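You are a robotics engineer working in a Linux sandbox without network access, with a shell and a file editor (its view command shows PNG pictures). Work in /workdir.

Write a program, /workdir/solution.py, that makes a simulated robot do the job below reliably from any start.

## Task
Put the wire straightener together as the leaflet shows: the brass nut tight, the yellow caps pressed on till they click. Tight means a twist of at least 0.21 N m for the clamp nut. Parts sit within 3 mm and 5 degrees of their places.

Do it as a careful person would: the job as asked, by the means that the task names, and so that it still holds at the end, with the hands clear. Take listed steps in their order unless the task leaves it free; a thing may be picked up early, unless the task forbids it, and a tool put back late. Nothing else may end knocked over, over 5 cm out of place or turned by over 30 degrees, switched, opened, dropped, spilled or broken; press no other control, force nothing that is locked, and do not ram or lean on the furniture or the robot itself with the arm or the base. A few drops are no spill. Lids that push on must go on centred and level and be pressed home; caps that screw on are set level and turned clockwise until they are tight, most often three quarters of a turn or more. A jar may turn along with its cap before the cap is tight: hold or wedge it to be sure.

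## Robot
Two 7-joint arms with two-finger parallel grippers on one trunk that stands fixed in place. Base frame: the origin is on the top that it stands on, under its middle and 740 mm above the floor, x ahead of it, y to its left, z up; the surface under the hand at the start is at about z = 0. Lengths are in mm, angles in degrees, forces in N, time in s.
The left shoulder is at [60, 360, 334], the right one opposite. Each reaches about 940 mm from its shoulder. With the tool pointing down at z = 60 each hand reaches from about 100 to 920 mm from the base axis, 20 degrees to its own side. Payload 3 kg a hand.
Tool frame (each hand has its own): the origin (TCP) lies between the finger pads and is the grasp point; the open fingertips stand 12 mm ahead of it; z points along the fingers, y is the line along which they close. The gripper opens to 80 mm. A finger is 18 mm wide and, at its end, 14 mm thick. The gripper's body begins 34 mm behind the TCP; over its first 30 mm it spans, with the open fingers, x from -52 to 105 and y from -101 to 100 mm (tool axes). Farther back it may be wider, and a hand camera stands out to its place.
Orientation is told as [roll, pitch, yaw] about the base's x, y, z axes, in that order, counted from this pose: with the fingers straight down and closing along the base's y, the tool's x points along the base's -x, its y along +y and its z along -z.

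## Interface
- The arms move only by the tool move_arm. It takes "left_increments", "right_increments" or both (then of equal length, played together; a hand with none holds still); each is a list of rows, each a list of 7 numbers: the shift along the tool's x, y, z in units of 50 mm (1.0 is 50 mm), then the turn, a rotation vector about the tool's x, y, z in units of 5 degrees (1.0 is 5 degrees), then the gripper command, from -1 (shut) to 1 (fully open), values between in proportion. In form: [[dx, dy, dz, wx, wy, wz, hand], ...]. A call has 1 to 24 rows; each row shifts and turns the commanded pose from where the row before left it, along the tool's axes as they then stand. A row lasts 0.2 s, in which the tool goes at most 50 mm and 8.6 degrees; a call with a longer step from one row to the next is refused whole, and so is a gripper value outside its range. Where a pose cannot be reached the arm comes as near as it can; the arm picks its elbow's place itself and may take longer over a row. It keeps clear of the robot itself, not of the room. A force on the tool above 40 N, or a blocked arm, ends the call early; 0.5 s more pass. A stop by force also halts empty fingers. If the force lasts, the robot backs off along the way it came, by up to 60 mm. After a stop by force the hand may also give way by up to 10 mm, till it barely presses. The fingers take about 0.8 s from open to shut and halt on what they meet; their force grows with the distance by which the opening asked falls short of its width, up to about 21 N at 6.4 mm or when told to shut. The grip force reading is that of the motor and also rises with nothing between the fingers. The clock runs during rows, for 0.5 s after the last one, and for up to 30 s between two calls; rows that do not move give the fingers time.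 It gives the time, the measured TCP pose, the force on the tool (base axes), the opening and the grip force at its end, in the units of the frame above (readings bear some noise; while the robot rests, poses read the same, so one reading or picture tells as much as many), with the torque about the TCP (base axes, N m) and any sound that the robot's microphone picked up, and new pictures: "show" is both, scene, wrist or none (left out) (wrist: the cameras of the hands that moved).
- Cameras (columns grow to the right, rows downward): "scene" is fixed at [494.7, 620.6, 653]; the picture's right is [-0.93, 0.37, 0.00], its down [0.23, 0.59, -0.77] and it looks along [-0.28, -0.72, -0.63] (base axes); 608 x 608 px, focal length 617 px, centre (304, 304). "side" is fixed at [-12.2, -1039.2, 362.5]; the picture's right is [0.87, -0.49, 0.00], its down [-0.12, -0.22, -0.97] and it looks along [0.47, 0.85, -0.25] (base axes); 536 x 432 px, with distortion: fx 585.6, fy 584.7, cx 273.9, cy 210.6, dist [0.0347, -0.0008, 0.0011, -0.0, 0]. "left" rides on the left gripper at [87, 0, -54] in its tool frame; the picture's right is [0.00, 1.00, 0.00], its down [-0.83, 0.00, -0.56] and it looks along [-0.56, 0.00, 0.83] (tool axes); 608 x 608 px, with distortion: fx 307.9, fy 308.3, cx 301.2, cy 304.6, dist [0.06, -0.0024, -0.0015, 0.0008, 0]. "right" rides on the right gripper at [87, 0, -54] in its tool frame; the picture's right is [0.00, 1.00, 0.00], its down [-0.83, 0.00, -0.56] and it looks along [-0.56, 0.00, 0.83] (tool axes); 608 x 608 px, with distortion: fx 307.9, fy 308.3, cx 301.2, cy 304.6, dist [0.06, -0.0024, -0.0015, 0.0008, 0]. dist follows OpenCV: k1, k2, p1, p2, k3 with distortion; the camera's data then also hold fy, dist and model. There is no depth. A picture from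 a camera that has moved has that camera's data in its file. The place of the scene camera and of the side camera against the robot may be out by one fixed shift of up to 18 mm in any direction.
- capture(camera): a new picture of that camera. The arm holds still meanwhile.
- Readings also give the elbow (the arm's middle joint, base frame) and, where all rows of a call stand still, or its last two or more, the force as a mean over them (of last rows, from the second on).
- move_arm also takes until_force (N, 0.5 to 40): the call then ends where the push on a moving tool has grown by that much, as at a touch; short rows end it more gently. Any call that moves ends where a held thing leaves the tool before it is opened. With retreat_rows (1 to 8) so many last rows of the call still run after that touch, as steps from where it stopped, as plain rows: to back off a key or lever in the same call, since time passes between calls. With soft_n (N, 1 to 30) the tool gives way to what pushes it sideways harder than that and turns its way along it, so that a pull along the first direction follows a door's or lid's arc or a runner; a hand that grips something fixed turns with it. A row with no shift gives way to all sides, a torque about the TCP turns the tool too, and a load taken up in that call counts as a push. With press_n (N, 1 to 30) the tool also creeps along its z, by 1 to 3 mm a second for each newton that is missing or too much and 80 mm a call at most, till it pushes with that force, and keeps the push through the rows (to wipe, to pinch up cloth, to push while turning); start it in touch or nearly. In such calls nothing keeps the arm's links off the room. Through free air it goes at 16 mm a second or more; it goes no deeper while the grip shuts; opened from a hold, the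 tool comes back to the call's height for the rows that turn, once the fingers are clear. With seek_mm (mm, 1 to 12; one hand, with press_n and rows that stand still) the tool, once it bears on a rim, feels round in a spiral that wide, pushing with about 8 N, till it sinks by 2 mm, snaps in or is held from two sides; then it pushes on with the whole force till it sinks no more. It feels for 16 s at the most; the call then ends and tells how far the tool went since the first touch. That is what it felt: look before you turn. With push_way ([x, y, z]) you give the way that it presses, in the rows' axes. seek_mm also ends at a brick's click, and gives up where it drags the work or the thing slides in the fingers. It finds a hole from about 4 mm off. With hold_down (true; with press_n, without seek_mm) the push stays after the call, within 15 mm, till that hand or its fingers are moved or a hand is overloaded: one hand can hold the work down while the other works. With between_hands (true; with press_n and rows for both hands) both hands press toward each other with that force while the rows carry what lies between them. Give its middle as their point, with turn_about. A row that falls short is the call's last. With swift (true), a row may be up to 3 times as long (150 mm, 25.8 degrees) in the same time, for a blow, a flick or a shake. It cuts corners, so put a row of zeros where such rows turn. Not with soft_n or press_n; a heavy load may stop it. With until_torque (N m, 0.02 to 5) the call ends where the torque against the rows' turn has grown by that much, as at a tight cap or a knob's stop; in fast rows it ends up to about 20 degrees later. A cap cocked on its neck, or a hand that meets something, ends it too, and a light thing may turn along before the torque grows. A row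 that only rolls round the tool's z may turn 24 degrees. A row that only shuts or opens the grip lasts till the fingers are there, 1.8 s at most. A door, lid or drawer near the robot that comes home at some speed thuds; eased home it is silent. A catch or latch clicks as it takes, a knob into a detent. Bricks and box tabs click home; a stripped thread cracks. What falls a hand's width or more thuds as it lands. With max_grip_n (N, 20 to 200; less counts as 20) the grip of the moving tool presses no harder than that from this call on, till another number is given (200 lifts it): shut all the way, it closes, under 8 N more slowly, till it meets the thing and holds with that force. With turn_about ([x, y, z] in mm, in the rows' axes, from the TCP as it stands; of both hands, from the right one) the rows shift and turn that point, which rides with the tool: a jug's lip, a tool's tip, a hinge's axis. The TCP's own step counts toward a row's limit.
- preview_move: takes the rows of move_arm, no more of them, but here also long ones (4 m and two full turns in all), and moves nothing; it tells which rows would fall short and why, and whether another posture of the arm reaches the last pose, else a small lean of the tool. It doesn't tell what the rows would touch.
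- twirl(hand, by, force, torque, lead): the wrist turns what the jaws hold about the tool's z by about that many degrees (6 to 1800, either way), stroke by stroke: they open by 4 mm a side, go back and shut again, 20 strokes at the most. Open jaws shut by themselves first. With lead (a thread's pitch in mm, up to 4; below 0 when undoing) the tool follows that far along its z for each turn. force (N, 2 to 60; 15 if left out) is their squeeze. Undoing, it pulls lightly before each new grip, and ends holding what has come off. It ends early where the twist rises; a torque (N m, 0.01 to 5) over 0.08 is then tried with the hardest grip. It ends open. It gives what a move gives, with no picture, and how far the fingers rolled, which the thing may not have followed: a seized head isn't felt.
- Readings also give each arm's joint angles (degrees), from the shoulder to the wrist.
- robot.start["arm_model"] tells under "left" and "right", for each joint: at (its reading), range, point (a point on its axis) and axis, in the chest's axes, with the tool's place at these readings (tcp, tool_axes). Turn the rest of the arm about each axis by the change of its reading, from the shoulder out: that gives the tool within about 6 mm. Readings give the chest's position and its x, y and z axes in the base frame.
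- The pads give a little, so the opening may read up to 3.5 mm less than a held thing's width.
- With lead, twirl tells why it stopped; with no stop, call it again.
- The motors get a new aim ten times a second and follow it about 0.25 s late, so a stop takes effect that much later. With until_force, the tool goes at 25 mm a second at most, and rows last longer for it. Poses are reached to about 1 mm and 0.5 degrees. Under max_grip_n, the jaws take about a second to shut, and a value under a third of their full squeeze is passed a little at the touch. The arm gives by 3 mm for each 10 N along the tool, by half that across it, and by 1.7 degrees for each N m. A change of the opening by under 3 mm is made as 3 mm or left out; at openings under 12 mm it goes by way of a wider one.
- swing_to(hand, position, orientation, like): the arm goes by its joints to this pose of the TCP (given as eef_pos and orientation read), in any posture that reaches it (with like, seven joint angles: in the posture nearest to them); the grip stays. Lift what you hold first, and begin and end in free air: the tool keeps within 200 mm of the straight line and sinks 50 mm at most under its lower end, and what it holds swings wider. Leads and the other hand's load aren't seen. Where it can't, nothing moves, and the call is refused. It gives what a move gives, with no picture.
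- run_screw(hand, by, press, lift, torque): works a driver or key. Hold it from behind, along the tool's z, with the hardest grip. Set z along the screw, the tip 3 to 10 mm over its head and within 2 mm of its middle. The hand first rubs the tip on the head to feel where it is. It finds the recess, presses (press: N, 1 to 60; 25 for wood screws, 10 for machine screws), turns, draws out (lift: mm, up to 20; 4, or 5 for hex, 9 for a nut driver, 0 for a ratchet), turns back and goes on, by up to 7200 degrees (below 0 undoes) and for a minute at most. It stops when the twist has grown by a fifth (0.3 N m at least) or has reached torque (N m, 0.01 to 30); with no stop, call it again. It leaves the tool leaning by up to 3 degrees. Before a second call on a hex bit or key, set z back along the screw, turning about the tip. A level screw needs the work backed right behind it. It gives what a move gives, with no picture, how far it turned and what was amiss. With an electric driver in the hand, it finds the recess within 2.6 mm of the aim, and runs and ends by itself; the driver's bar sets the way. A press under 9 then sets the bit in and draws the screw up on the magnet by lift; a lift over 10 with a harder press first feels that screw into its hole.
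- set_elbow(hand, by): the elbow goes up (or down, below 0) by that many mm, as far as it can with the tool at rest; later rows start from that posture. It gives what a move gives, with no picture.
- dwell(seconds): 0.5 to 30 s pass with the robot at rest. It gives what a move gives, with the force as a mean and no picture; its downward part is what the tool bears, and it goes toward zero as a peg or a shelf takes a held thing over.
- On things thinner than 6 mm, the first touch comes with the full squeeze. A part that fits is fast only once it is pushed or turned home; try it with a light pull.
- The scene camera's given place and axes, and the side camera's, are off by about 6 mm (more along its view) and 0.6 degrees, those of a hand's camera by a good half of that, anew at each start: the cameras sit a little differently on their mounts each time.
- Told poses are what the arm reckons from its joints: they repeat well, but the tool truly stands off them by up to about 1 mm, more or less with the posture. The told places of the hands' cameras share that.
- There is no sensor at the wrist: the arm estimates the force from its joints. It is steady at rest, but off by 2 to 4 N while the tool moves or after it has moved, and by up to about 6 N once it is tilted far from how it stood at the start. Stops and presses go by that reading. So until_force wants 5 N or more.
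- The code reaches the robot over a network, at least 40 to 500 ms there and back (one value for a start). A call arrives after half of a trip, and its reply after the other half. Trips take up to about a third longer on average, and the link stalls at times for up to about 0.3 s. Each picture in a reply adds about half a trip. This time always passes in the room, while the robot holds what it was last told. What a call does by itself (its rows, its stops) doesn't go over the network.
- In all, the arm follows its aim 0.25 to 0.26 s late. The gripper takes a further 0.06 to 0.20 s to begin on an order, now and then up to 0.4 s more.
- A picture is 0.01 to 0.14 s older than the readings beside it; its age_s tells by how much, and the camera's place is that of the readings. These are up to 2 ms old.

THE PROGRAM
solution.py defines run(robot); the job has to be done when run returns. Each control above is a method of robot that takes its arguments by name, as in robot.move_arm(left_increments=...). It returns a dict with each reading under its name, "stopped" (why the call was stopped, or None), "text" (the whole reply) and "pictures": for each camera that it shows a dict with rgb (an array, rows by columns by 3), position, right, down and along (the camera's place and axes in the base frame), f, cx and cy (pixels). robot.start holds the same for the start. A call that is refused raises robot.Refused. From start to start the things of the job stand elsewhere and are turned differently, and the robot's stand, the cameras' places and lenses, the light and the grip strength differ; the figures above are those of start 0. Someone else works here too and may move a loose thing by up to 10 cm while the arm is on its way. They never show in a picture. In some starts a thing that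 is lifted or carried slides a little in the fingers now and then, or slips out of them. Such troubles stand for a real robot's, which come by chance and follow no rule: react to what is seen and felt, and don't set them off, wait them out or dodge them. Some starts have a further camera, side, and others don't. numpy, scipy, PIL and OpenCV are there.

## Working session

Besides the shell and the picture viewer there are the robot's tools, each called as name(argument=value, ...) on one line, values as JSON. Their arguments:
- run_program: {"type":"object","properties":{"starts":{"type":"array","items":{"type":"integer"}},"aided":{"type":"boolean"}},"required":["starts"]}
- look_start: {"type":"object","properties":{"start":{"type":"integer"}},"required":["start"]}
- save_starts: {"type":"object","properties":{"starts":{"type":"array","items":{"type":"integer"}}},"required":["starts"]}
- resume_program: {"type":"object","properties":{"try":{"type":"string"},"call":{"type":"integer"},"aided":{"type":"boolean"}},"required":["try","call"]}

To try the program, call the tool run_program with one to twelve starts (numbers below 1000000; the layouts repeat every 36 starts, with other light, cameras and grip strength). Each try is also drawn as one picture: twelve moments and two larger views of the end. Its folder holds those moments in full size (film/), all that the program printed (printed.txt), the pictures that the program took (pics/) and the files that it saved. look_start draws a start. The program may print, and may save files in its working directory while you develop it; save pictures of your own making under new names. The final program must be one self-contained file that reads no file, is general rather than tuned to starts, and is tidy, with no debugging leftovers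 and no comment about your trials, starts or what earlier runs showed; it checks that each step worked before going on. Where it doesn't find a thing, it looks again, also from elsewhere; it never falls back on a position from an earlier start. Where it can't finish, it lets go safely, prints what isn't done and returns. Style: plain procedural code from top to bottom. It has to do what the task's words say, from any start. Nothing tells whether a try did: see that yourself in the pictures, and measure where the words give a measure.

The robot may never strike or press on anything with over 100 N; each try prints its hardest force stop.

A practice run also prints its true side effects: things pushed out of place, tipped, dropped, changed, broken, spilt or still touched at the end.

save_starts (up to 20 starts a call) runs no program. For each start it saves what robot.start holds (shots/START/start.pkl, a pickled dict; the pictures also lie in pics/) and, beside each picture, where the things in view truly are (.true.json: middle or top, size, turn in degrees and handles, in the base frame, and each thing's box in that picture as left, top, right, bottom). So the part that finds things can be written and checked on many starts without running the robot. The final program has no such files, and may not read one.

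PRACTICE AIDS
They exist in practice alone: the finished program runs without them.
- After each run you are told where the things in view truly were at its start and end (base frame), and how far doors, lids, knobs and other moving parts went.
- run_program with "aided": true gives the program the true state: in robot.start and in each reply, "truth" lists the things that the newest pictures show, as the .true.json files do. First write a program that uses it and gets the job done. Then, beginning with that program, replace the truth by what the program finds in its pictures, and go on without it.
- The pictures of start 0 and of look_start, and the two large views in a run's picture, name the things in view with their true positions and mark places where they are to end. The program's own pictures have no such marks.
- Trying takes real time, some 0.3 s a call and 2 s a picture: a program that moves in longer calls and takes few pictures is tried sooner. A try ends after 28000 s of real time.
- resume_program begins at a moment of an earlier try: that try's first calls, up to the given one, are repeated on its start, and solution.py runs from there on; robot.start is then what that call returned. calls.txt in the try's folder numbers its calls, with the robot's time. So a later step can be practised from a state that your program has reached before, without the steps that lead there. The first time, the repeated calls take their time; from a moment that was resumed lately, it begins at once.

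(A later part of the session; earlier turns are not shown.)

```bash
cd /workdir; mkdir -p dev; cat > dev/ov.py <<'E'
import pickle,json,numpy as np,cv2
ims=[]
for i in range(36):
    s=pickle.load(open(f'shots/{i}/start.pkl','rb'))
    t=json.load(open(f'shots/{i}/pics/000_scene.true.json'))['things']
    print(i,list(s['pictures']),s['left_eef_pos'],s['right_eef_pos'],s['chest position'],s['arm_model']['left']['point'][0],s['pictures']['scene']['position'],s['pictures']['scene']['f'],s['pictures']['scene']['rgb'].shape, s['pictures']['left']['f'],s['pictures']['left']['rgb'].shape)
    print('   ',' '.join(f"{x['name'].split()[-1][:3]}({x['centre'][0]:.0f},{x['centre'][1]:.0f},{x['centre'][2]:.0f}"+(f",y{x['yaw']:.0f}" if x['name'] in('leaflet','roller slide') else '')+")" for x in t))
    im=cv2.resize(s['pictures']['scene']['rgb'],(500,500),interpolation=cv2.INTER_AREA)[:,:,::-1].copy()
    cv2.putText(im,str(i),(5,25),0,1,(0,0,255),2)
    ims.append(im)
for k in range(3):
    cv2.imwrite(f'dev/ov{k}.png',np.vstack([np.hstack(ims[k*12+r*4:k*12+r*4+4]) for r in range(3)]))
E
python3 dev/ov.py
```

```text
0 ['scene', 'right', 'left', 'side'] [558.2, -44.0, 364.5] [465.5, -484.5, 286.0] [-0.1, -0.1, 333.9] [60.0, 360.0, 0.0] [494.7 620.6 653. ] 616.6 (608, 608, 3) 307.9 (608, 608, 3)
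    sli(430,-232,19,y74) rol(537,161,8) rol(331,87,8) rol(193,83,8) rol(422,-111,8) rol(100,224,8) gui(473,61,17) gui(416,129,17) nut(539,-542,18) cap(255,-291,8) cap(254,-469,8) cap(402,-352,8) cap(335,-403,8) cap(218,-191,8) lea(616,-140,133,y-91)
1 ['scene', 'right', 'left', 'side'] [460.5, 260.7, 339.2] [597.1, -167.6, 348.1] [0.0, 0.1, 333.9] [60.0, 360.0, 0.0] [ 427.  -725.4  721.7] 618.0 (608, 608, 3) 307.9 (608, 608, 3)
    sli(169,-156,19,y131) rol(302,392,8) rol(391,434,8) rol(384,242,8) rol(405,39,8) rol(57,134,8) gui(229,346,17) gui(211,138,17) nut(260,-407,18) cap(593,-196,8) cap(191,-21,8) cap(446,-246,8) cap(418,-90,8) cap(233,60,8) lea(573,134,133,y-89)
2 ['scene', 'right', 'left', 'side'] [588.1, 304.2, 316.5] [560.5, -301.8, 321.4] [0.0, 0.0, 334.1] [60.0, 360.0, 0.0] [ 259.6 -993.5 1027.4] 781.4 (608, 608, 3) 307.9 (608, 608, 3)
    sli(276,-403,19,y-33) rol(301,245,8) rol(259,448,8) rol(457,359,8) rol(449,221,8) rol(213,162,8) gui(419,494,17) gui(265,386,17) nut(243,-151,18) cap(160,-247,8) cap(423,-97,8) cap(434,-179,8) cap(264,-279,8) cap(211,-25,8) lea(643,128,133,y-90)
3 ['scene', 'right', 'left', 'side'] [533.7, 199.1, 314.2] [568.3, -189.9, 343.1] [0.2, 0.2, 333.9] [60.0, 360.0, 0.0] [ 353.8 -985.9  864. ] 814.5 (608, 608, 3) 307.9 (608, 608, 3)
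    sli(164,-87,19,y171) rol(356,41,8) rol(185,243,8) rol(426,281,8) rol(374,395,8) rol(394,152,8) gui(238,318,17) gui(152,106,17) nut(328,-65,18) cap(131,-235,8) cap(154,-4,8) cap(394,-298,8) cap(322,-303,8) cap(329,-236,8) lea(579,-27,133,y-85) lea(871,100,133,y90)
4 ['scene', 'right', 'left', 'side'] [563.5, 20.6, 351.5] [400.6, -392.1, 339.2] [-0.1, 0.0, 333.9] [60.0, 360.0, 0.0] [ 950.9 -502.8  686. ] 593.7 (608, 608, 3) 307.9 (608, 608, 3)
    sli(298,-389,19,y-111) rol(230,86,8) rol(424,58,8) rol(174,245,8) rol(370,130,8) rol(511,188,8) gui(363,40,17) gui(272,218,17) nut(482,-544,18) cap(172,-168,8) cap(466,-412,8) cap(171,-217,8) cap(404,-142,8) cap(443,-92,8) lea(612,-132,133,y-89)
5 ['scene', 'right', 'left', 'side'] [534.0, 225.6, 322.7] [547.1, -215.8, 322.1] [-0.0, -0.0, 333.9] [60.0, 360.0, 0.0] [ 393.6 -652.7  818.5] 633.0 (608, 608, 3) 307.9 (608, 608, 3)
    sli(593,-213,19,y122) rol(117,193,8) rol(360,397,8) rol(342,247,8) rol(419,121,8) rol(416,55,8) gui(197,161,17) gui(286,327,17) nut(226,-58,18) cap(105,-177,8) cap(245,-308,8) cap(389,-425,8) cap(319,-207,8) cap(410,-33,8) lea(606,92,133,y-79)
6 ['scene', 'right', 'left', 'side'] [449.0, 386.0, 315.0] [594.2, -48.5, 329.5] [-0.0, 0.0, 334.0] [60.0, 360.0, 0.0] [-88.7   7.8 870.1] 233.1 (608, 608, 3) 307.9 (608, 608, 3)
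    sli(262,-335,19,y81) rol(400,289,8) rol(204,425,8) rol(406,372,8) rol(332,516,8) rol(253,510,8) gui(323,-66,17) gui(400,78,17) nut(333,-127,18) cap(155,226,8) cap(372,21,8) cap(391,-47,8) cap(148,138,8) cap(107,-5,8) lea(563,48,133,y-86) lea(871,100,133,y90)
7 ['scene', 'right', 'left', 'side'] [504.2, 444.1, 280.6] [557.4, -49.8, 354.3] [-0.2, 0.0, 333.9] [60.0, 360.0, 0.0] [ 616.5 -579.   696.6] 677.1 (608, 608, 3) 307.9 (608, 608, 3)
    sli(239,-259,19,y-64) rol(477,212,8) rol(202,303,8) rol(305,414,8) rol(357,270,8) rol(422,396,8) gui(275,350,17) gui(476,303,17) nut(455,-120,18) cap(199,0,8) cap(469,-250,8) cap(396,-194,8) cap(226,46,8) cap(346,-302,8) lea(624,64,133,y-92)
8 ['scene', 'right', 'left', 'side'] [576.0, 135.4, 319.7] [481.8, -285.0, 293.7] [-0.0, -0.1, 334.0] [60.0, 360.0, 0.0] [382.7 712.2 861.5] 671.1 (608, 608, 3) 307.9 (608, 608, 3)
    sli(313,-319,19,y-132) rol(466,-72,8) rol(266,444,8) rol(360,290,8) rol(199,-24,8) rol(251,144,8) gui(392,171,17) gui(254,212,17) nut(435,-383,18) cap(122,-6,8) cap(493,-480,8) cap(337,-433,8) cap(407,-270,8) cap(233,-114,8) lea(644,-10,133,y-89)
9 ['scene', 'right', 'left', 'side'] [554.0, 282.6, 350.1] [532.1, -173.4, 297.7] [0.1, -0.2, 334.0] [60.0, 360.0, 0.0] [302.  673.6 763.4] 612.2 (608, 608, 3) 307.9 (608, 608, 3)
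    sli(292,-359,19,y-109) rol(186,62,8) rol(293,220,8) rol(377,373,8) rol(210,368,8) rol(416,53,8) gui(478,262,17) gui(132,195,17) nut(336,-112,18) cap(227,-127,8) cap(462,-391,8) cap(482,85,8) cap(403,-64,8) cap(285,-178,8) lea(622,105,133,y-87)
10 ['scene', 'right', 'left', 'side'] [560.9, -24.3, 350.2] [512.5, -412.3, 335.8] [-0.0, -0.3, 333.9] [60.0, 360.0, 0.0] [  283.2 -1106.5  1029.9] 835.2 (608, 608, 3) 307.9 (608, 608, 3)
    sli(606,-350,19,y77) rol(419,288,8) rol(247,238,8) rol(232,306,8) rol(200,-69,8) rol(246,140,8) gui(452,19,17) gui(334,291,17) nut(360,-395,18) cap(350,-225,8) cap(422,-147,8) cap(585,-443,8) cap(226,-497,8) cap(445,-249,8) lea(614,-19,133,y-95)
11 ['scene', 'right', 'left', 'side'] [492.8, 484.1, 275.0] [627.4, 67.1, 292.5] [-0.1, 0.1, 333.9] [60.0, 360.0, 0.0] [ 387.8 -612.7  675.5] 652.3 (608, 608, 3) 307.9 (608, 608, 3)
    sli(137,-173,19,y114) rol(457,606,8) rol(194,143,8) rol(256,519,8) rol(464,442,8) rol(180,304,8) gui(143,227,17) gui(347,373,17) nut(434,193,18) cap(384,-170,8) cap(435,-218,8) cap(557,-159,8) cap(186,86,8) cap(398,-27,8) lea(625,92,133,y-92) lea(921,150,133,y90)
12 ['scene', 'right', 'left', 'side'] [621.5, 260.6, 351.2] [500.5, -156.5, 308.8] [0.1, 0.1, 333.9] [60.0, 360.0, 0.0] [ 340.  -545.3  797.3] 694.8 (608, 608, 3) 307.9 (608, 608, 3)
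    sli(181,-208,19,y-9) rol(345,325,8) rol(253,299,8) rol(82,225,8) rol(166,257,8) rol(263,450,8) gui(165,28,17) gui(360,404,17) nut(450,-108,18) cap(353,-62,8) cap(374,-281,8) cap(101,-45,8) cap(184,-32,8) cap(429,117,8) lea(579,197,133,y-94) lea(871,100,133,y90)
13 ['scene', 'right', 'left', 'side'] [520.1, 260.8, 319.5] [543.0, -147.3, 328.9] [-0.1, -0.2, 334.0] [60.0, 360.0, 0.0] [ 249.8 -652.7  819. ] 640.1 (608, 608, 3) 307.9 (608, 608, 3)
    sli(409,-364,19,y129) rol(282,297,8) rol(195,377,8) rol(125,251,8) rol(350,433,8) rol(125,114,8) gui(367,171,17) gui(233,461,17) nut(323,-107,18) cap(426,-27,8) cap(184,71,8) cap(309,-252,8) cap(364,-5,8) cap(414,85,8) lea(589,182,133,y-91)
14 ['scene', 'right', 'left', 'side'] [594.6, 333.1, 366.1] [502.6, -228.8, 316.4] [-0.0, 0.1, 333.9] [60.0, 360.0, 0.0] [ 151.9 -667.7  796.5] 596.3 (608, 608, 3) 307.9 (608, 608, 3)
    sli(399,-255,19,y-93) rol(450,67,8) rol(232,279,8) rol(303,404,8) rol(439,208,8) rol(591,283,8) gui(217,145,17) gui(296,292,17) nut(434,-127,18) cap(175,-191,8) cap(207,61,8) cap(489,-385,8) cap(235,-97,8) cap(383,-379,8) lea(640,3,133,y-88)
15 ['scene', 'right', 'left', 'side'] [636.0, 207.2, 341.7] [508.0, -262.4, 333.1] [-0.0, 0.0, 334.0] [60.0, 360.0, 0.0] [ 490.7 1029.9  861.3] 835.2 (608, 608, 3) 307.9 (608, 608, 3)
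    sli(390,-264,19,y100) rol(407,47,8) rol(183,16,8) rol(445,135,8) rol(212,203,8) rol(431,356,8) gui(356,244,17) gui(173,271,17) nut(116,-162,18) cap(113,34,8) cap(425,-159,8) cap(472,45,8) cap(366,-171,8) cap(216,-257,8) lea(614,52,133,y-92) lea(921,50,133,y90)
16 ['scene', 'right', 'left', 'side'] [615.2, 208.3, 310.4] [627.2, -287.9, 310.7] [-0.2, 0.1, 333.9] [60.0, 360.0, 0.0] [  26.4   56.  1101. ] 580.1 (608, 608, 3) 307.9 (608, 608, 3)
    sli(293,-520,19,y82) rol(474,-29,8) rol(212,47,8) rol(388,412,8) rol(268,333,8) rol(206,129,8) gui(533,324,17) gui(379,109,17) nut(469,-495,18) cap(448,39,8) cap(216,-139,8) cap(425,-205,8) cap(417,-325,8) cap(196,-336,8) lea(618,-33,133,y-90) lea(921,-50,133,y90)
17 ['scene', 'right', 'left', 'side'] [533.7, 273.9, 357.1] [490.9, -238.1, 345.2] [-0.0, 0.0, 334.0] [60.0, 360.0, 0.0] [323.4 732.4 826.4] 716.2 (608, 608, 3) 307.9 (608, 608, 3)
    sli(434,-66,19,y-83) rol(190,17,8) rol(442,93,8) rol(247,254,8) rol(382,259,8) rol(526,411,8) gui(381,372,17) gui(469,310,17) nut(114,-248,18) cap(285,-428,8) cap(246,-64,8) cap(212,-179,8) cap(326,-183,8) cap(450,-161,8) lea(642,2,133,y-89)
18 ['scene', 'right', 'left', 'side'] [485.0, -18.4, 257.9] [464.7, -521.2, 328.6] [-0.1, 0.1, 334.2] [60.0, 360.0, 0.0] [ 141.1 -758.1  889.7] 640.5 (608, 608, 3) 307.9 (608, 608, 3)
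    sli(327,-509,19,y19) rol(559,170,8) rol(129,216,8) rol(192,143,8) rol(236,248,8) rol(423,-174,8) gui(417,152,17) gui(519,258,17) nut(323,-292,18) cap(214,-266,8) cap(455,-14,8) cap(235,-374,8) cap(450,-254,8) cap(242,-199,8) lea(617,-130,133,y-92)
19 ['scene', 'right', 'left', 'side'] [638.1, 250.5, 261.2] [563.2, -284.2, 351.1] [0.1, 0.0, 334.1] [60.0, 360.0, 0.0] [ 321.4 -744.9  745.2] 576.2 (608, 608, 3) 307.9 (608, 608, 3)
    sli(347,-139,19,y-1) rol(332,388,8) rol(234,476,8) rol(334,452,8) rol(479,18,8) rol(231,21,8) gui(116,107,17) gui(400,232,17) nut(505,-397,18) cap(440,-199,8) cap(151,-170,8) cap(433,-256,8) cap(297,-355,8) cap(238,-217,8) lea(627,-1,133,y-91) lea(921,50,133,y90)
20 ['scene', 'right', 'left', 'side'] [534.9, 161.0, 324.8] [562.4, -216.8, 336.7] [-0.1, 0.0, 333.9] [60.0, 360.0, 0.0] [1246.   405.   841.2] 821.8 (608, 608, 3) 307.9 (608, 608, 3)
    sli(116,-169,19,y177) rol(212,108,8) rol(211,245,8) rol(344,310,8) rol(441,368,8) rol(440,95,8) gui(360,167,17) gui(478,309,17) nut(422,-334,18) cap(206,-86,8) cap(413,-393,8) cap(304,-441,8) cap(364,-253,8) cap(398,-125,8) lea(631,-67,133,y-91)
21 ['scene', 'right', 'left', 'side'] [561.8, 355.4, 324.8] [569.2, -127.7, 365.5] [-0.2, -0.1, 334.0] [60.0, 360.0, 0.0] [160.5 781.  867.7] 662.2 (608, 608, 3) 307.9 (608, 608, 3)
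    sli(452,-309,19,y-172) rol(459,323,8) rol(255,402,8) rol(462,242,8) rol(422,78,8) rol(264,580,8) gui(197,187,17) gui(410,546,17) nut(481,29,18) cap(294,-144,8) cap(377,-187,8) cap(478,111,8) cap(427,185,8) cap(215,133,8) lea(630,85,133,y-87)
22 ['scene', 'right', 'left', 'side'] [671.5, 169.9, 326.0] [513.8, -407.9, 299.9] [-0.0, 0.0, 333.9] [60.0, 360.0, 0.0] [493.9 756.1 709. ] 641.2 (608, 608, 3) 307.9 (608, 608, 3)
    sli(393,-278,19,y-172) rol(208,336,8) rol(313,232,8) rol(393,252,8) rol(369,81,8) rol(250,430,8) gui(424,79,17) gui(59,74,17) nut(259,-210,18) cap(183,-249,8) cap(380,-45,8) cap(310,-363,8) cap(393,-208,8) cap(390,-353,8) lea(580,-36,133,y-93) lea(871,0,133,y90)
23 ['scene', 'right', 'left', 'side'] [556.5, 59.4, 325.4] [456.6, -323.6, 305.0] [-0.2, 0.0, 334.0] [60.0, 360.0, 0.0] [ 946.5 -541.3  708.6] 541.7 (608, 608, 3) 307.9 (608, 608, 3)
    sli(469,-452,19,y150) rol(123,98,8) rol(455,372,8) rol(607,164,8) rol(260,167,8) rol(239,29,8) gui(523,267,17) gui(452,122,17) nut(321,-296,18) cap(422,-296,8) cap(172,-165,8) cap(374,-327,8) cap(440,-228,8) cap(248,-47,8) lea(618,-98,133,y-92)
24 ['scene', 'right', 'left', 'side'] [561.4, 111.0, 278.9] [528.7, -416.9, 269.1] [0.0, -0.1, 334.1] [60.0, 360.0, 0.0] [  81.  -694.7  811.9] 806.1 (608, 608, 3) 307.9 (608, 608, 3)
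    sli(475,-381,19,y-118) rol(199,-33,8) rol(554,234,8) rol(421,155,8) rol(401,298,8) rol(287,207,8) gui(243,345,17) gui(444,-122,17) nut(263,-444,18) cap(355,-402,8) cap(391,-320,8) cap(215,-237,8) cap(474,-60,8) cap(368,-252,8) lea(630,-38,133,y-88) lea(921,-50,133,y90)
25 ['scene', 'right', 'left', 'side'] [548.0, 89.5, 291.7] [537.9, -408.9, 306.8] [-0.1, -0.1, 333.9] [60.0, 360.0, 0.0] [ 189.8 -792.2  730.5] 652.0 (608, 608, 3) 307.9 (608, 608, 3)
    sli(449,-298,19,y-73) rol(223,-88,8) rol(346,163,8) rol(141,-26,8) rol(483,39,8) rol(258,194,8) gui(217,68,17) gui(294,351,17) nut(208,-222,18) cap(422,28,8) cap(279,-271,8) cap(157,-200,8) cap(295,-211,8) cap(430,-48,8) lea(631,16,133,y-89)
26 ['scene', 'right', 'left', 'side'] [511.7, 112.0, 349.7] [504.7, -402.2, 350.5] [0.0, -0.1, 334.1] [60.0, 360.0, 0.0] [ 969.6 -164.7  799.5] 611.5 (608, 608, 3) 307.9 (608, 608, 3)
    sli(287,-527,19,y-14) rol(200,14,8) rol(299,208,8) rol(244,267,8) rol(119,186,8) rol(370,228,8) gui(376,117,17) gui(103,-50,17) nut(190,-161,18) cap(356,-218,8) cap(463,23,8) cap(294,-246,8) cap(444,-169,8) cap(334,-334,8) lea(643,-115,133,y-91)
27 ['scene', 'right', 'left', 'side'] [548.5, 112.3, 289.8] [525.9, -356.0, 282.2] [-0.0, -0.1, 333.9] [60.0, 360.0, 0.0] [-8.59e+01 -7.00e-01  8.72e+02] 235.1 (608, 608, 3) 307.9 (608, 608, 3)
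    sli(357,-263,19,y-153) rol(294,441,8) rol(532,204,8) rol(316,247,8) rol(457,20,8) rol(329,318,8) gui(343,141,17) gui(154,51,17) nut(452,-171,18) cap(244,-259,8) cap(182,-101,8) cap(439,-78,8) cap(142,-186,8) cap(235,-351,8) lea(630,-72,133,y-91)
28 ['scene', 'right', 'left', 'side'] [570.3, 95.1, 341.4] [565.8, -278.5, 271.6] [0.1, -0.1, 333.9] [60.0, 360.0, 0.0] [ 429.5 1025.9  903.1] 835.2 (608, 608, 3) 307.9 (608, 608, 3)
    sli(439,-42,19,y58) rol(174,-11,8) rol(360,255,8) rol(260,362,8) rol(171,94,8) rol(218,177,8) gui(433,70,17) gui(508,243,17) nut(199,-365,18) cap(580,-437,8) cap(201,-91,8) cap(253,-483,8) cap(307,-276,8) cap(379,-259,8) lea(623,-63,133,y-93)
29 ['scene', 'right', 'left', 'side'] [69.1, 780.2, 309.8] [557.3, 48.9, 339.5] [-0.0, -0.0, 334.1] [60.0, 360.0, 0.0] [592.6 878.1 872.7] 717.1 (608, 608, 3) 307.9 (608, 608, 3)
    sli(270,-24,19,y153) rol(212,489,8) rol(311,471,8) rol(92,569,8) rol(406,318,8) rol(198,367,8) gui(307,534,17) gui(260,430,17) nut(103,67,18) cap(445,-34,8) cap(393,167,8) cap(167,72,8) cap(380,-145,8) cap(404,-195,8) lea(583,211,133,y-88) lea(871,200,133,y90)
30 ['scene', 'right', 'left', 'side'] [484.7, -23.4, 362.7] [351.6, -390.6, 333.4] [0.0, -0.1, 334.1] [60.0, 360.0, 0.0] [375.4 656.2 662.9] 640.7 (608, 608, 3) 307.9 (608, 608, 3)
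    sli(136,-184,19,y-128) rol(252,200,8) rol(158,162,8) rol(408,109,8) rol(350,220,8) rol(311,304,8) gui(366,-331,17) gui(186,-90,17) nut(438,-178,18) cap(439,-74,8) cap(313,-393,8) cap(279,-263,8) cap(253,-347,8) cap(374,-112,8) lea(594,-57,133,y-90)
31 ['scene', 'right', 'left', 'side'] [568.1, 396.7, 276.8] [508.7, -108.1, 348.6] [0.0, 0.0, 334.0] [60.0, 360.0, 0.0] [ 874.  -928.7  821.5] 835.2 (608, 608, 3) 307.9 (608, 608, 3)
    sli(191,-83,19,y-41) rol(574,375,8) rol(372,273,8) rol(466,151,8) rol(186,90,8) rol(314,413,8) gui(124,128,17) gui(370,346,17) nut(452,-340,18) cap(448,82,8) cap(447,-267,8) cap(383,-220,8) cap(472,-13,8) cap(181,-256,8) lea(645,-11,133,y-90)
32 ['scene', 'right', 'left', 'side'] [540.9, 127.3, 308.4] [457.9, -290.5, 256.9] [-0.1, 0.2, 334.0] [60.0, 360.0, 0.0] [532.3 883.6 985.1] 835.2 (608, 608, 3) 307.9 (608, 608, 3)
    sli(295,-357,19,y-37) rol(367,-29,8) rol(226,145,8) rol(384,337,8) rol(116,240,8) rol(336,65,8) gui(348,228,17) gui(301,-4,17) nut(314,-188,18) cap(337,-106,8) cap(287,-446,8) cap(43,-206,8) cap(264,-213,8) cap(278,-513,8) lea(530,-100,133,y-91) lea(821,-50,133,y90)
33 ['scene', 'right', 'left', 'side'] [498.9, 153.5, 359.0] [603.6, -231.9, 327.4] [-0.1, 0.1, 333.9] [60.0, 360.0, 0.0] [ 456.6 -687.7  699.8] 640.3 (608, 608, 3) 307.9 (608, 608, 3)
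    sli(466,-143,19,y101) rol(270,344,8) rol(317,416,8) rol(480,210,8) rol(221,10,8) rol(463,32,8) gui(337,218,17) gui(383,513,17) nut(502,-298,18) cap(344,-240,8) cap(306,-152,8) cap(509,-348,8) cap(198,-147,8) cap(151,-166,8) lea(635,53,133,y-91)
34 ['scene', 'right', 'left', 'side'] [556.1, 65.1, 352.9] [433.2, -332.9, 295.3] [0.1, 0.1, 334.0] [60.0, 360.0, 0.0] [ 661.9 -414.5  945. ] 575.6 (608, 608, 3) 307.9 (608, 608, 3)
    sli(418,-159,19,y-92) rol(109,149,8) rol(248,156,8) rol(433,79,8) rol(446,269,8) rol(353,391,8) gui(242,276,17) gui(296,209,17) nut(329,-270,18) cap(435,-396,8) cap(473,-452,8) cap(467,-344,8) cap(503,-257,8) cap(371,-462,8) lea(608,58,133,y-89)
35 ['scene', 'right', 'left', 'side'] [598.3, 321.0, 274.2] [496.7, -183.1, 334.3] [-0.2, -0.0, 334.1] [60.0, 360.0, 0.0] [ 241.4 1043.8  972.4] 835.2 (608, 608, 3) 307.9 (608, 608, 3)
    sli(328,-285,19,y-153) rol(301,391,8) rol(126,116,8) rol(478,453,8) rol(168,37,8) rol(396,343,8) gui(430,196,17) gui(463,-8,17) nut(466,-179,18) cap(297,-150,8) cap(209,-136,8) cap(108,-225,8) cap(78,-144,8) cap(389,-189,8) lea(617,46,133,y-90)
```

View /workdir/dev/ov0.png

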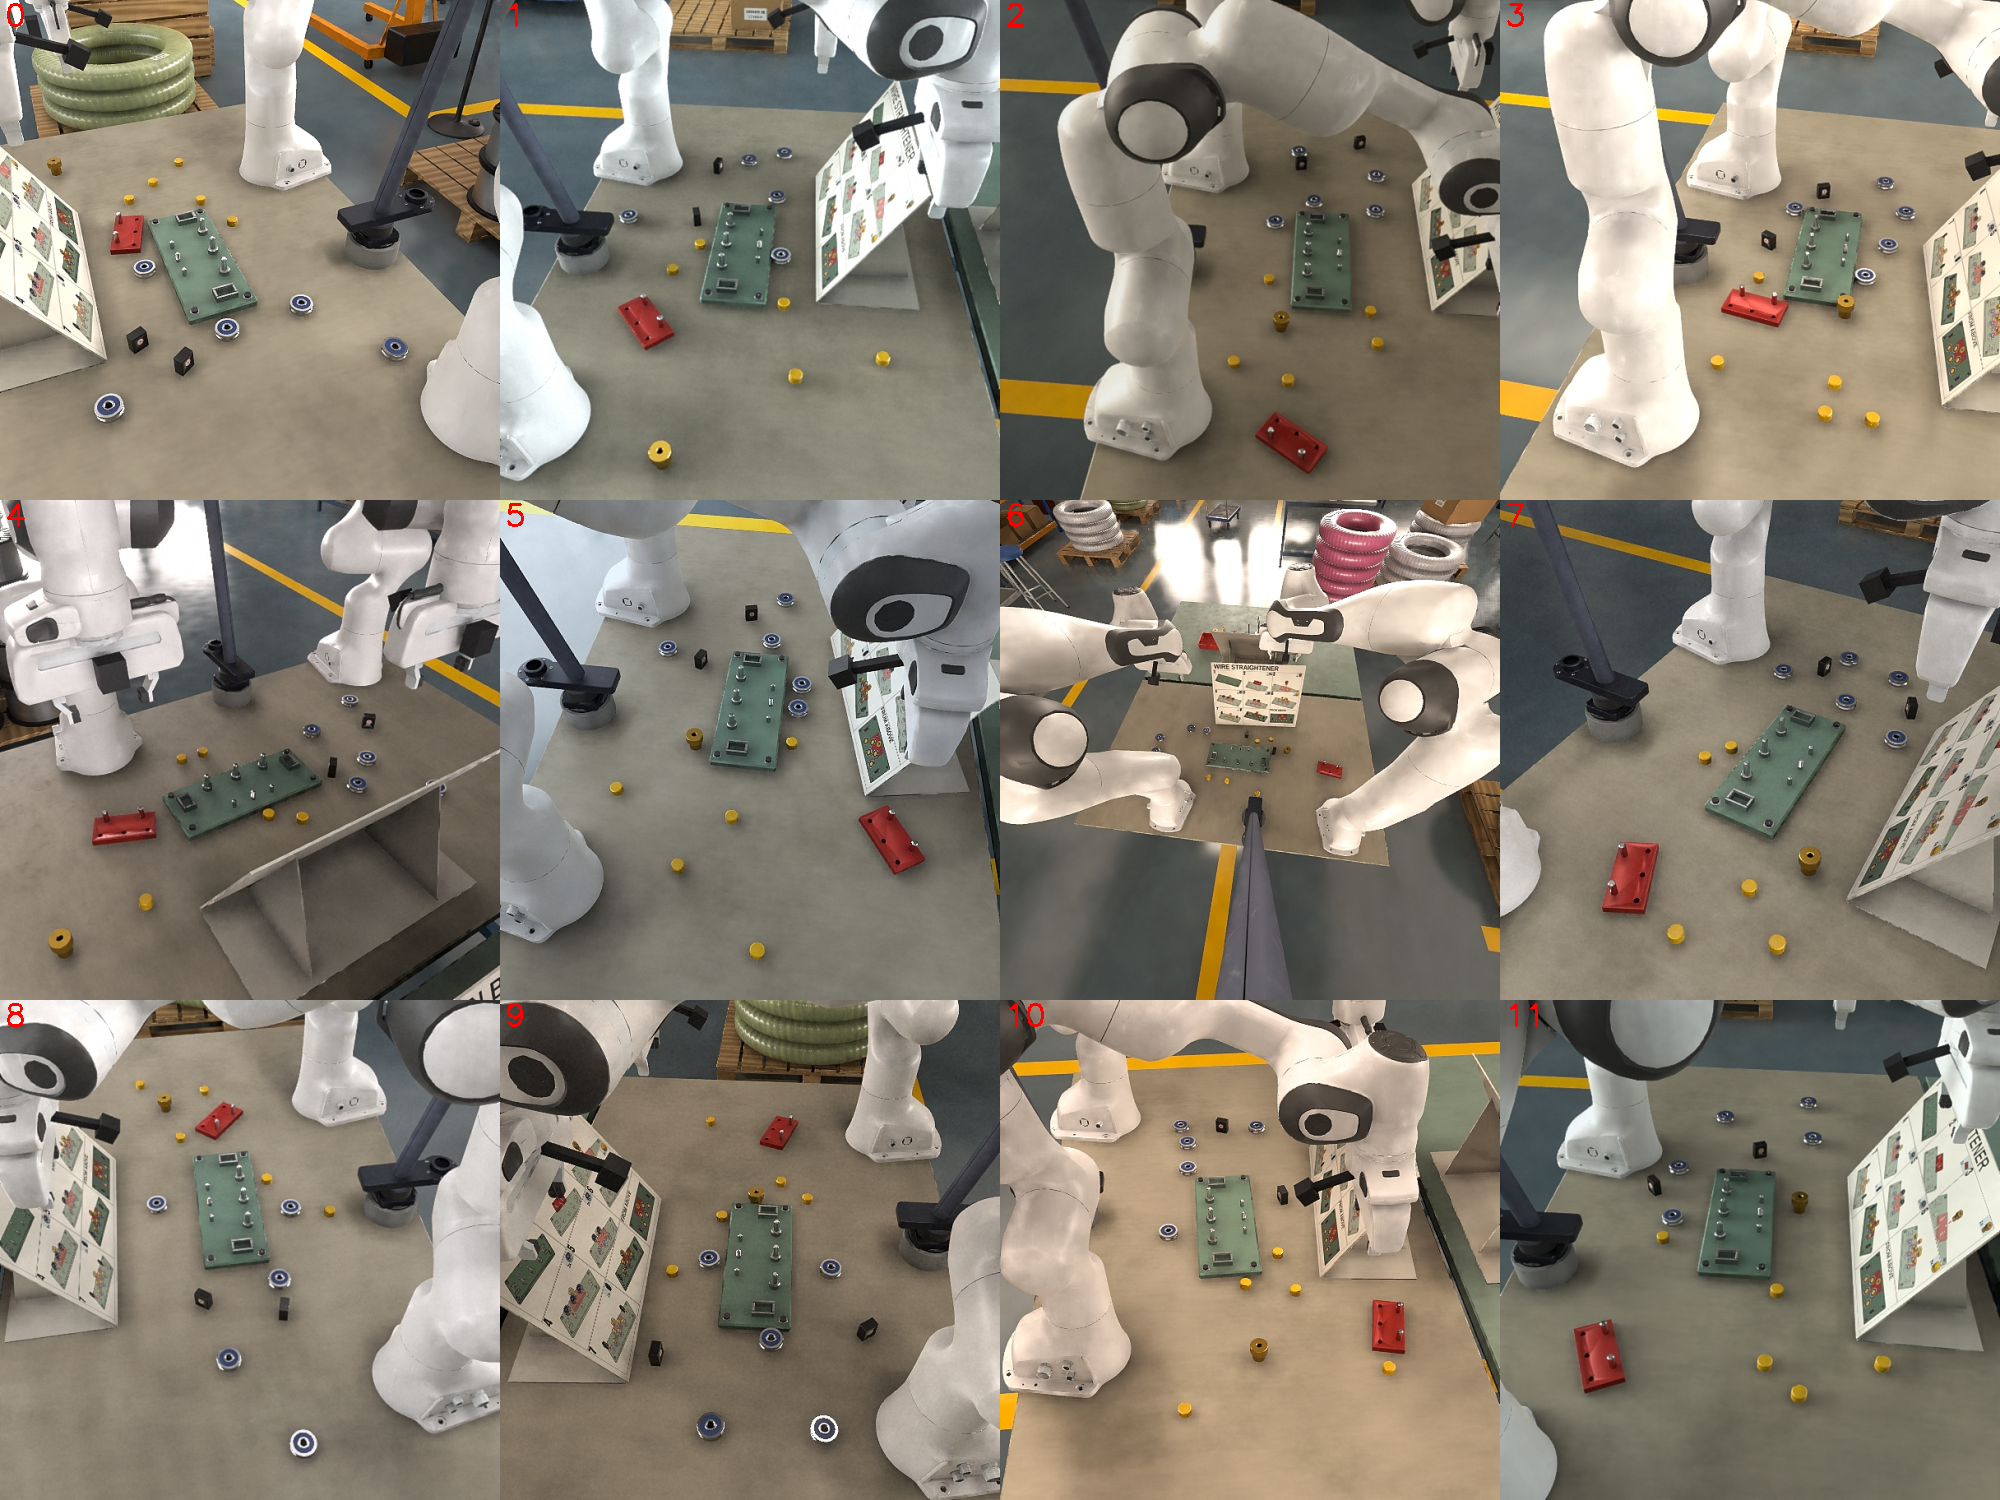

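View /workdir/dev/ov1.png

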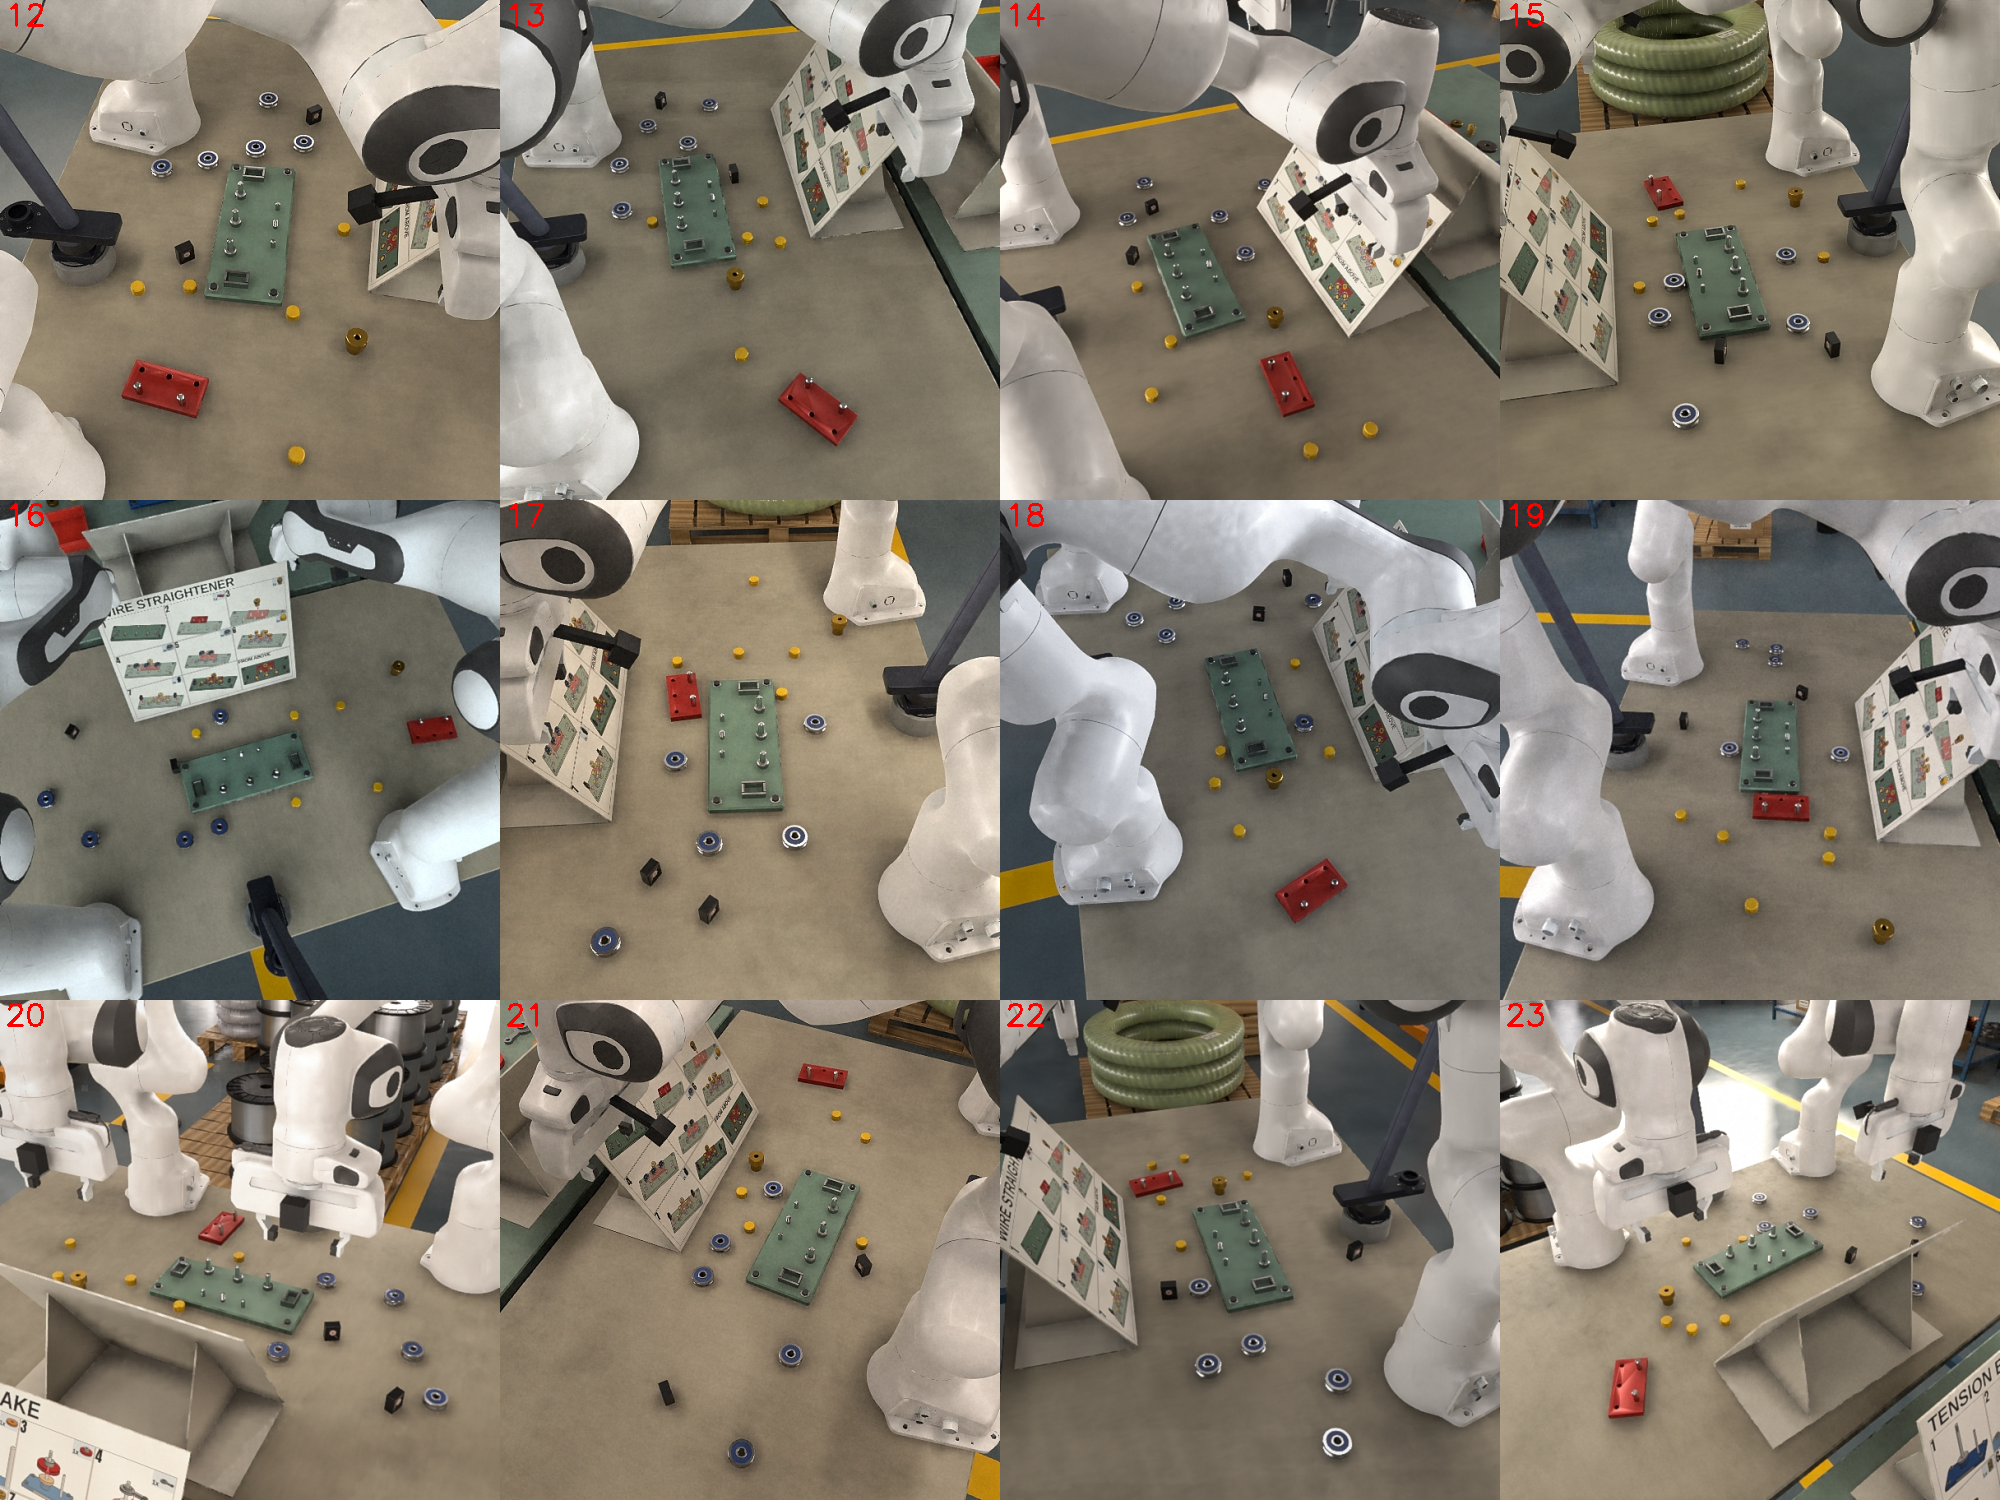

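View /workdir/dev/ov2.png

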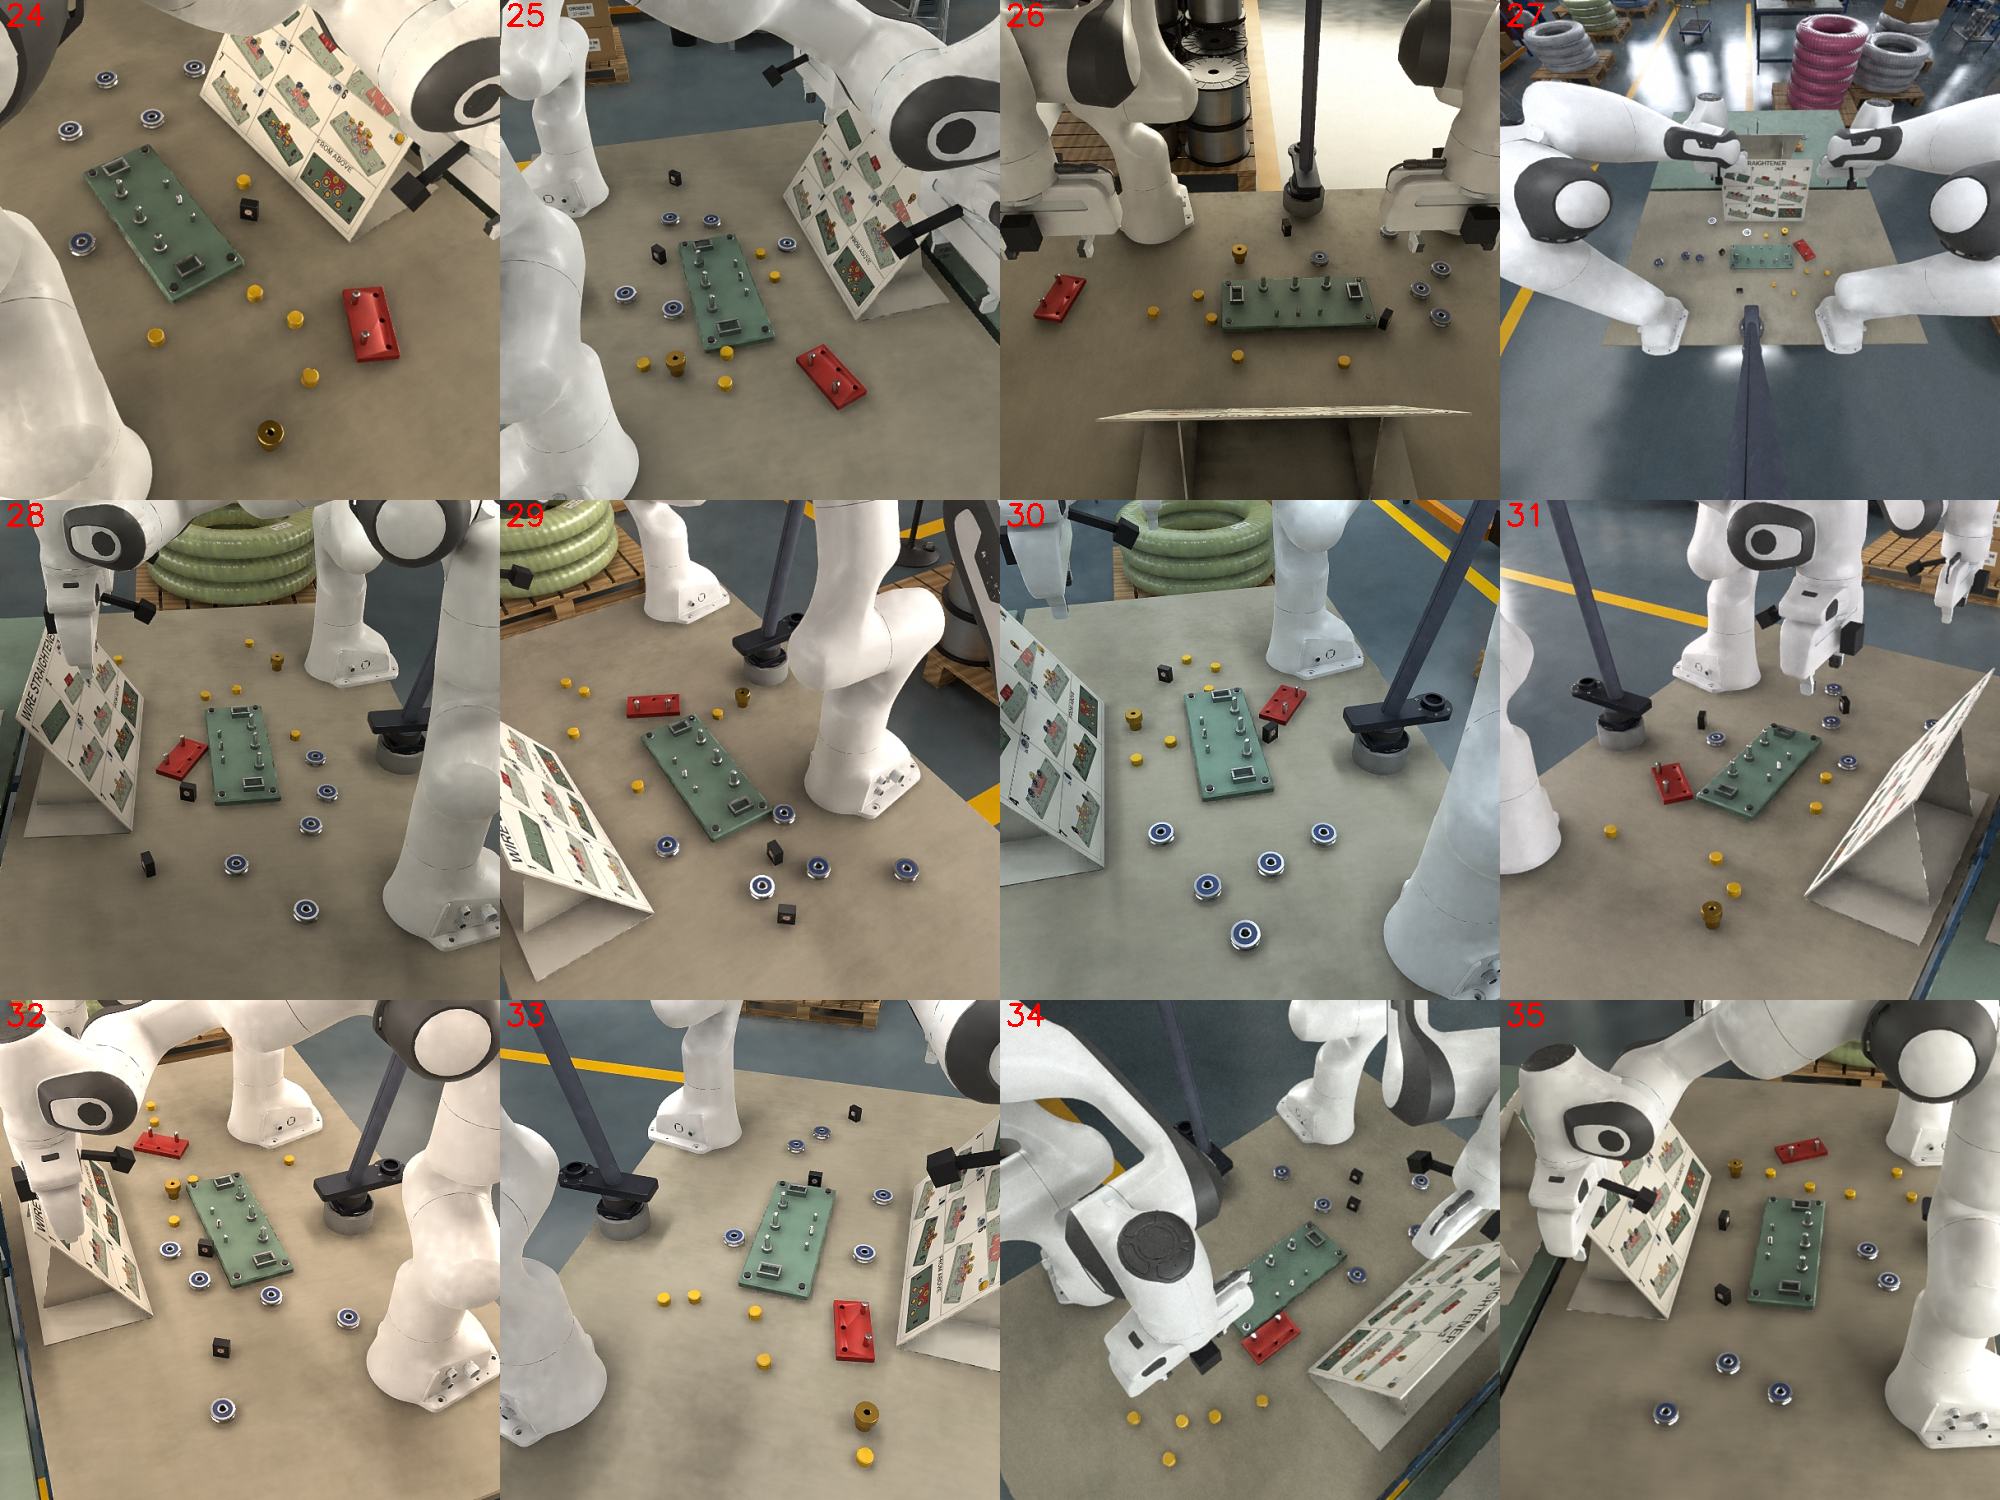

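```bash
cd /workdir; cat > dev/lib0.py <<'E'
import numpy as np, cv2, pickle
from scipy.spatial.transform import Rotation as Rot
DOWN=np.diag([-1.,1.,-1.])
class S: pass
def rot(rpy): return Rot.from_euler('xyz',rpy,degrees=True).as_matrix()@DOWN
def init(robot):
    S.robot=robot; S.last=robot.start; S.grip={'left':1.,'right':1.}; S.log=[]
def pose(h):
    return np.array(S.last[h+'_eef_pos'],float), rot(S.last[h+'_orientation'])
def rows_to(p0,R0,p1,R1,g,step=45,turn=8):
    w=Rot.from_matrix(R0.T@R1).as_rotvec()
    n=int(max(1,np.ceil(np.linalg.norm(p1-p0)/step),np.ceil(np.degrees(np.linalg.norm(w))/turn)))
    out=[]
    for i in range(n):
        Ri=R0@Rot.from_rotvec(w*i/n).as_matrix()
        out.append(list(Ri.T@(p1-p0)/n/50)+list(np.degrees(w)/n/5)+[g])
    return out
def call(h,rows,**kw):
    for i in range(0,len(rows),24):
        S.last=S.robot.move_arm(**{h+'_increments':[[float(x) for x in r] for r in rows[i:i+24]]},**kw)
        if S.last['stopped']: print('STOP',S.last['stopped']); break
    return S.last
def go(h,p,rpy=None,step=45,**kw):
    p0,R0=pose(h)
    R1=R0 if rpy is None else (rot(rpy) if np.ndim(rpy)==1 else rpy)
    r=call(h,rows_to(p0,R0,np.array(p,float),R1,S.grip[h],step),**kw)
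    print('go',h,np.round(p,1),'->',r[h+'_eef_pos'],r[h+'_orientation'],'F',r[h+'_wrist_force'],'w',r[h+'_gripper_width'],'t',r['clock'])
    return r
def snap(h,name):
    r=S.robot.capture(camera=h); S.last=r
    S.log.append((name,h,r))
    return r
def dump(): pickle.dump(S.log,open('log.pkl','wb'))
E
cat dev/lib0.py > solution.py; cat >> solution.py <<'E'
def run(robot):
    init(robot)
    print([m for m in dir(robot) if not m.startswith('_')])
    go('right',[400,-484,300])
    go('left',[400,-44,380])
    go('left',[440,-140,250],[0,-25,0]); r=snap('left','leaf'); print(r['text']); print({k:v for k,v in r.items() if k not in('text','pictures')})
    for z,x in((235,530),(160,495),(90,460)):
        for y in (-10,-140,-270):
            go('left',[x,y,z],[0,-25,0]); snap('left','leaf')
    go('left',[400,-100,200],[0,0,0])
    go('left',[340,-80,150],[0,0,0]); snap('left','base')
    go('left',[340,-80,80],[0,0,0]); snap('left','base')
    go('left',[380,-80,140],[0,34,0]); snap('left','base')
    print(robot.preview_move(left_increments=[[0,0,0,0,0,36,1]]))
    dump()
E
```

```text
(no output)
```

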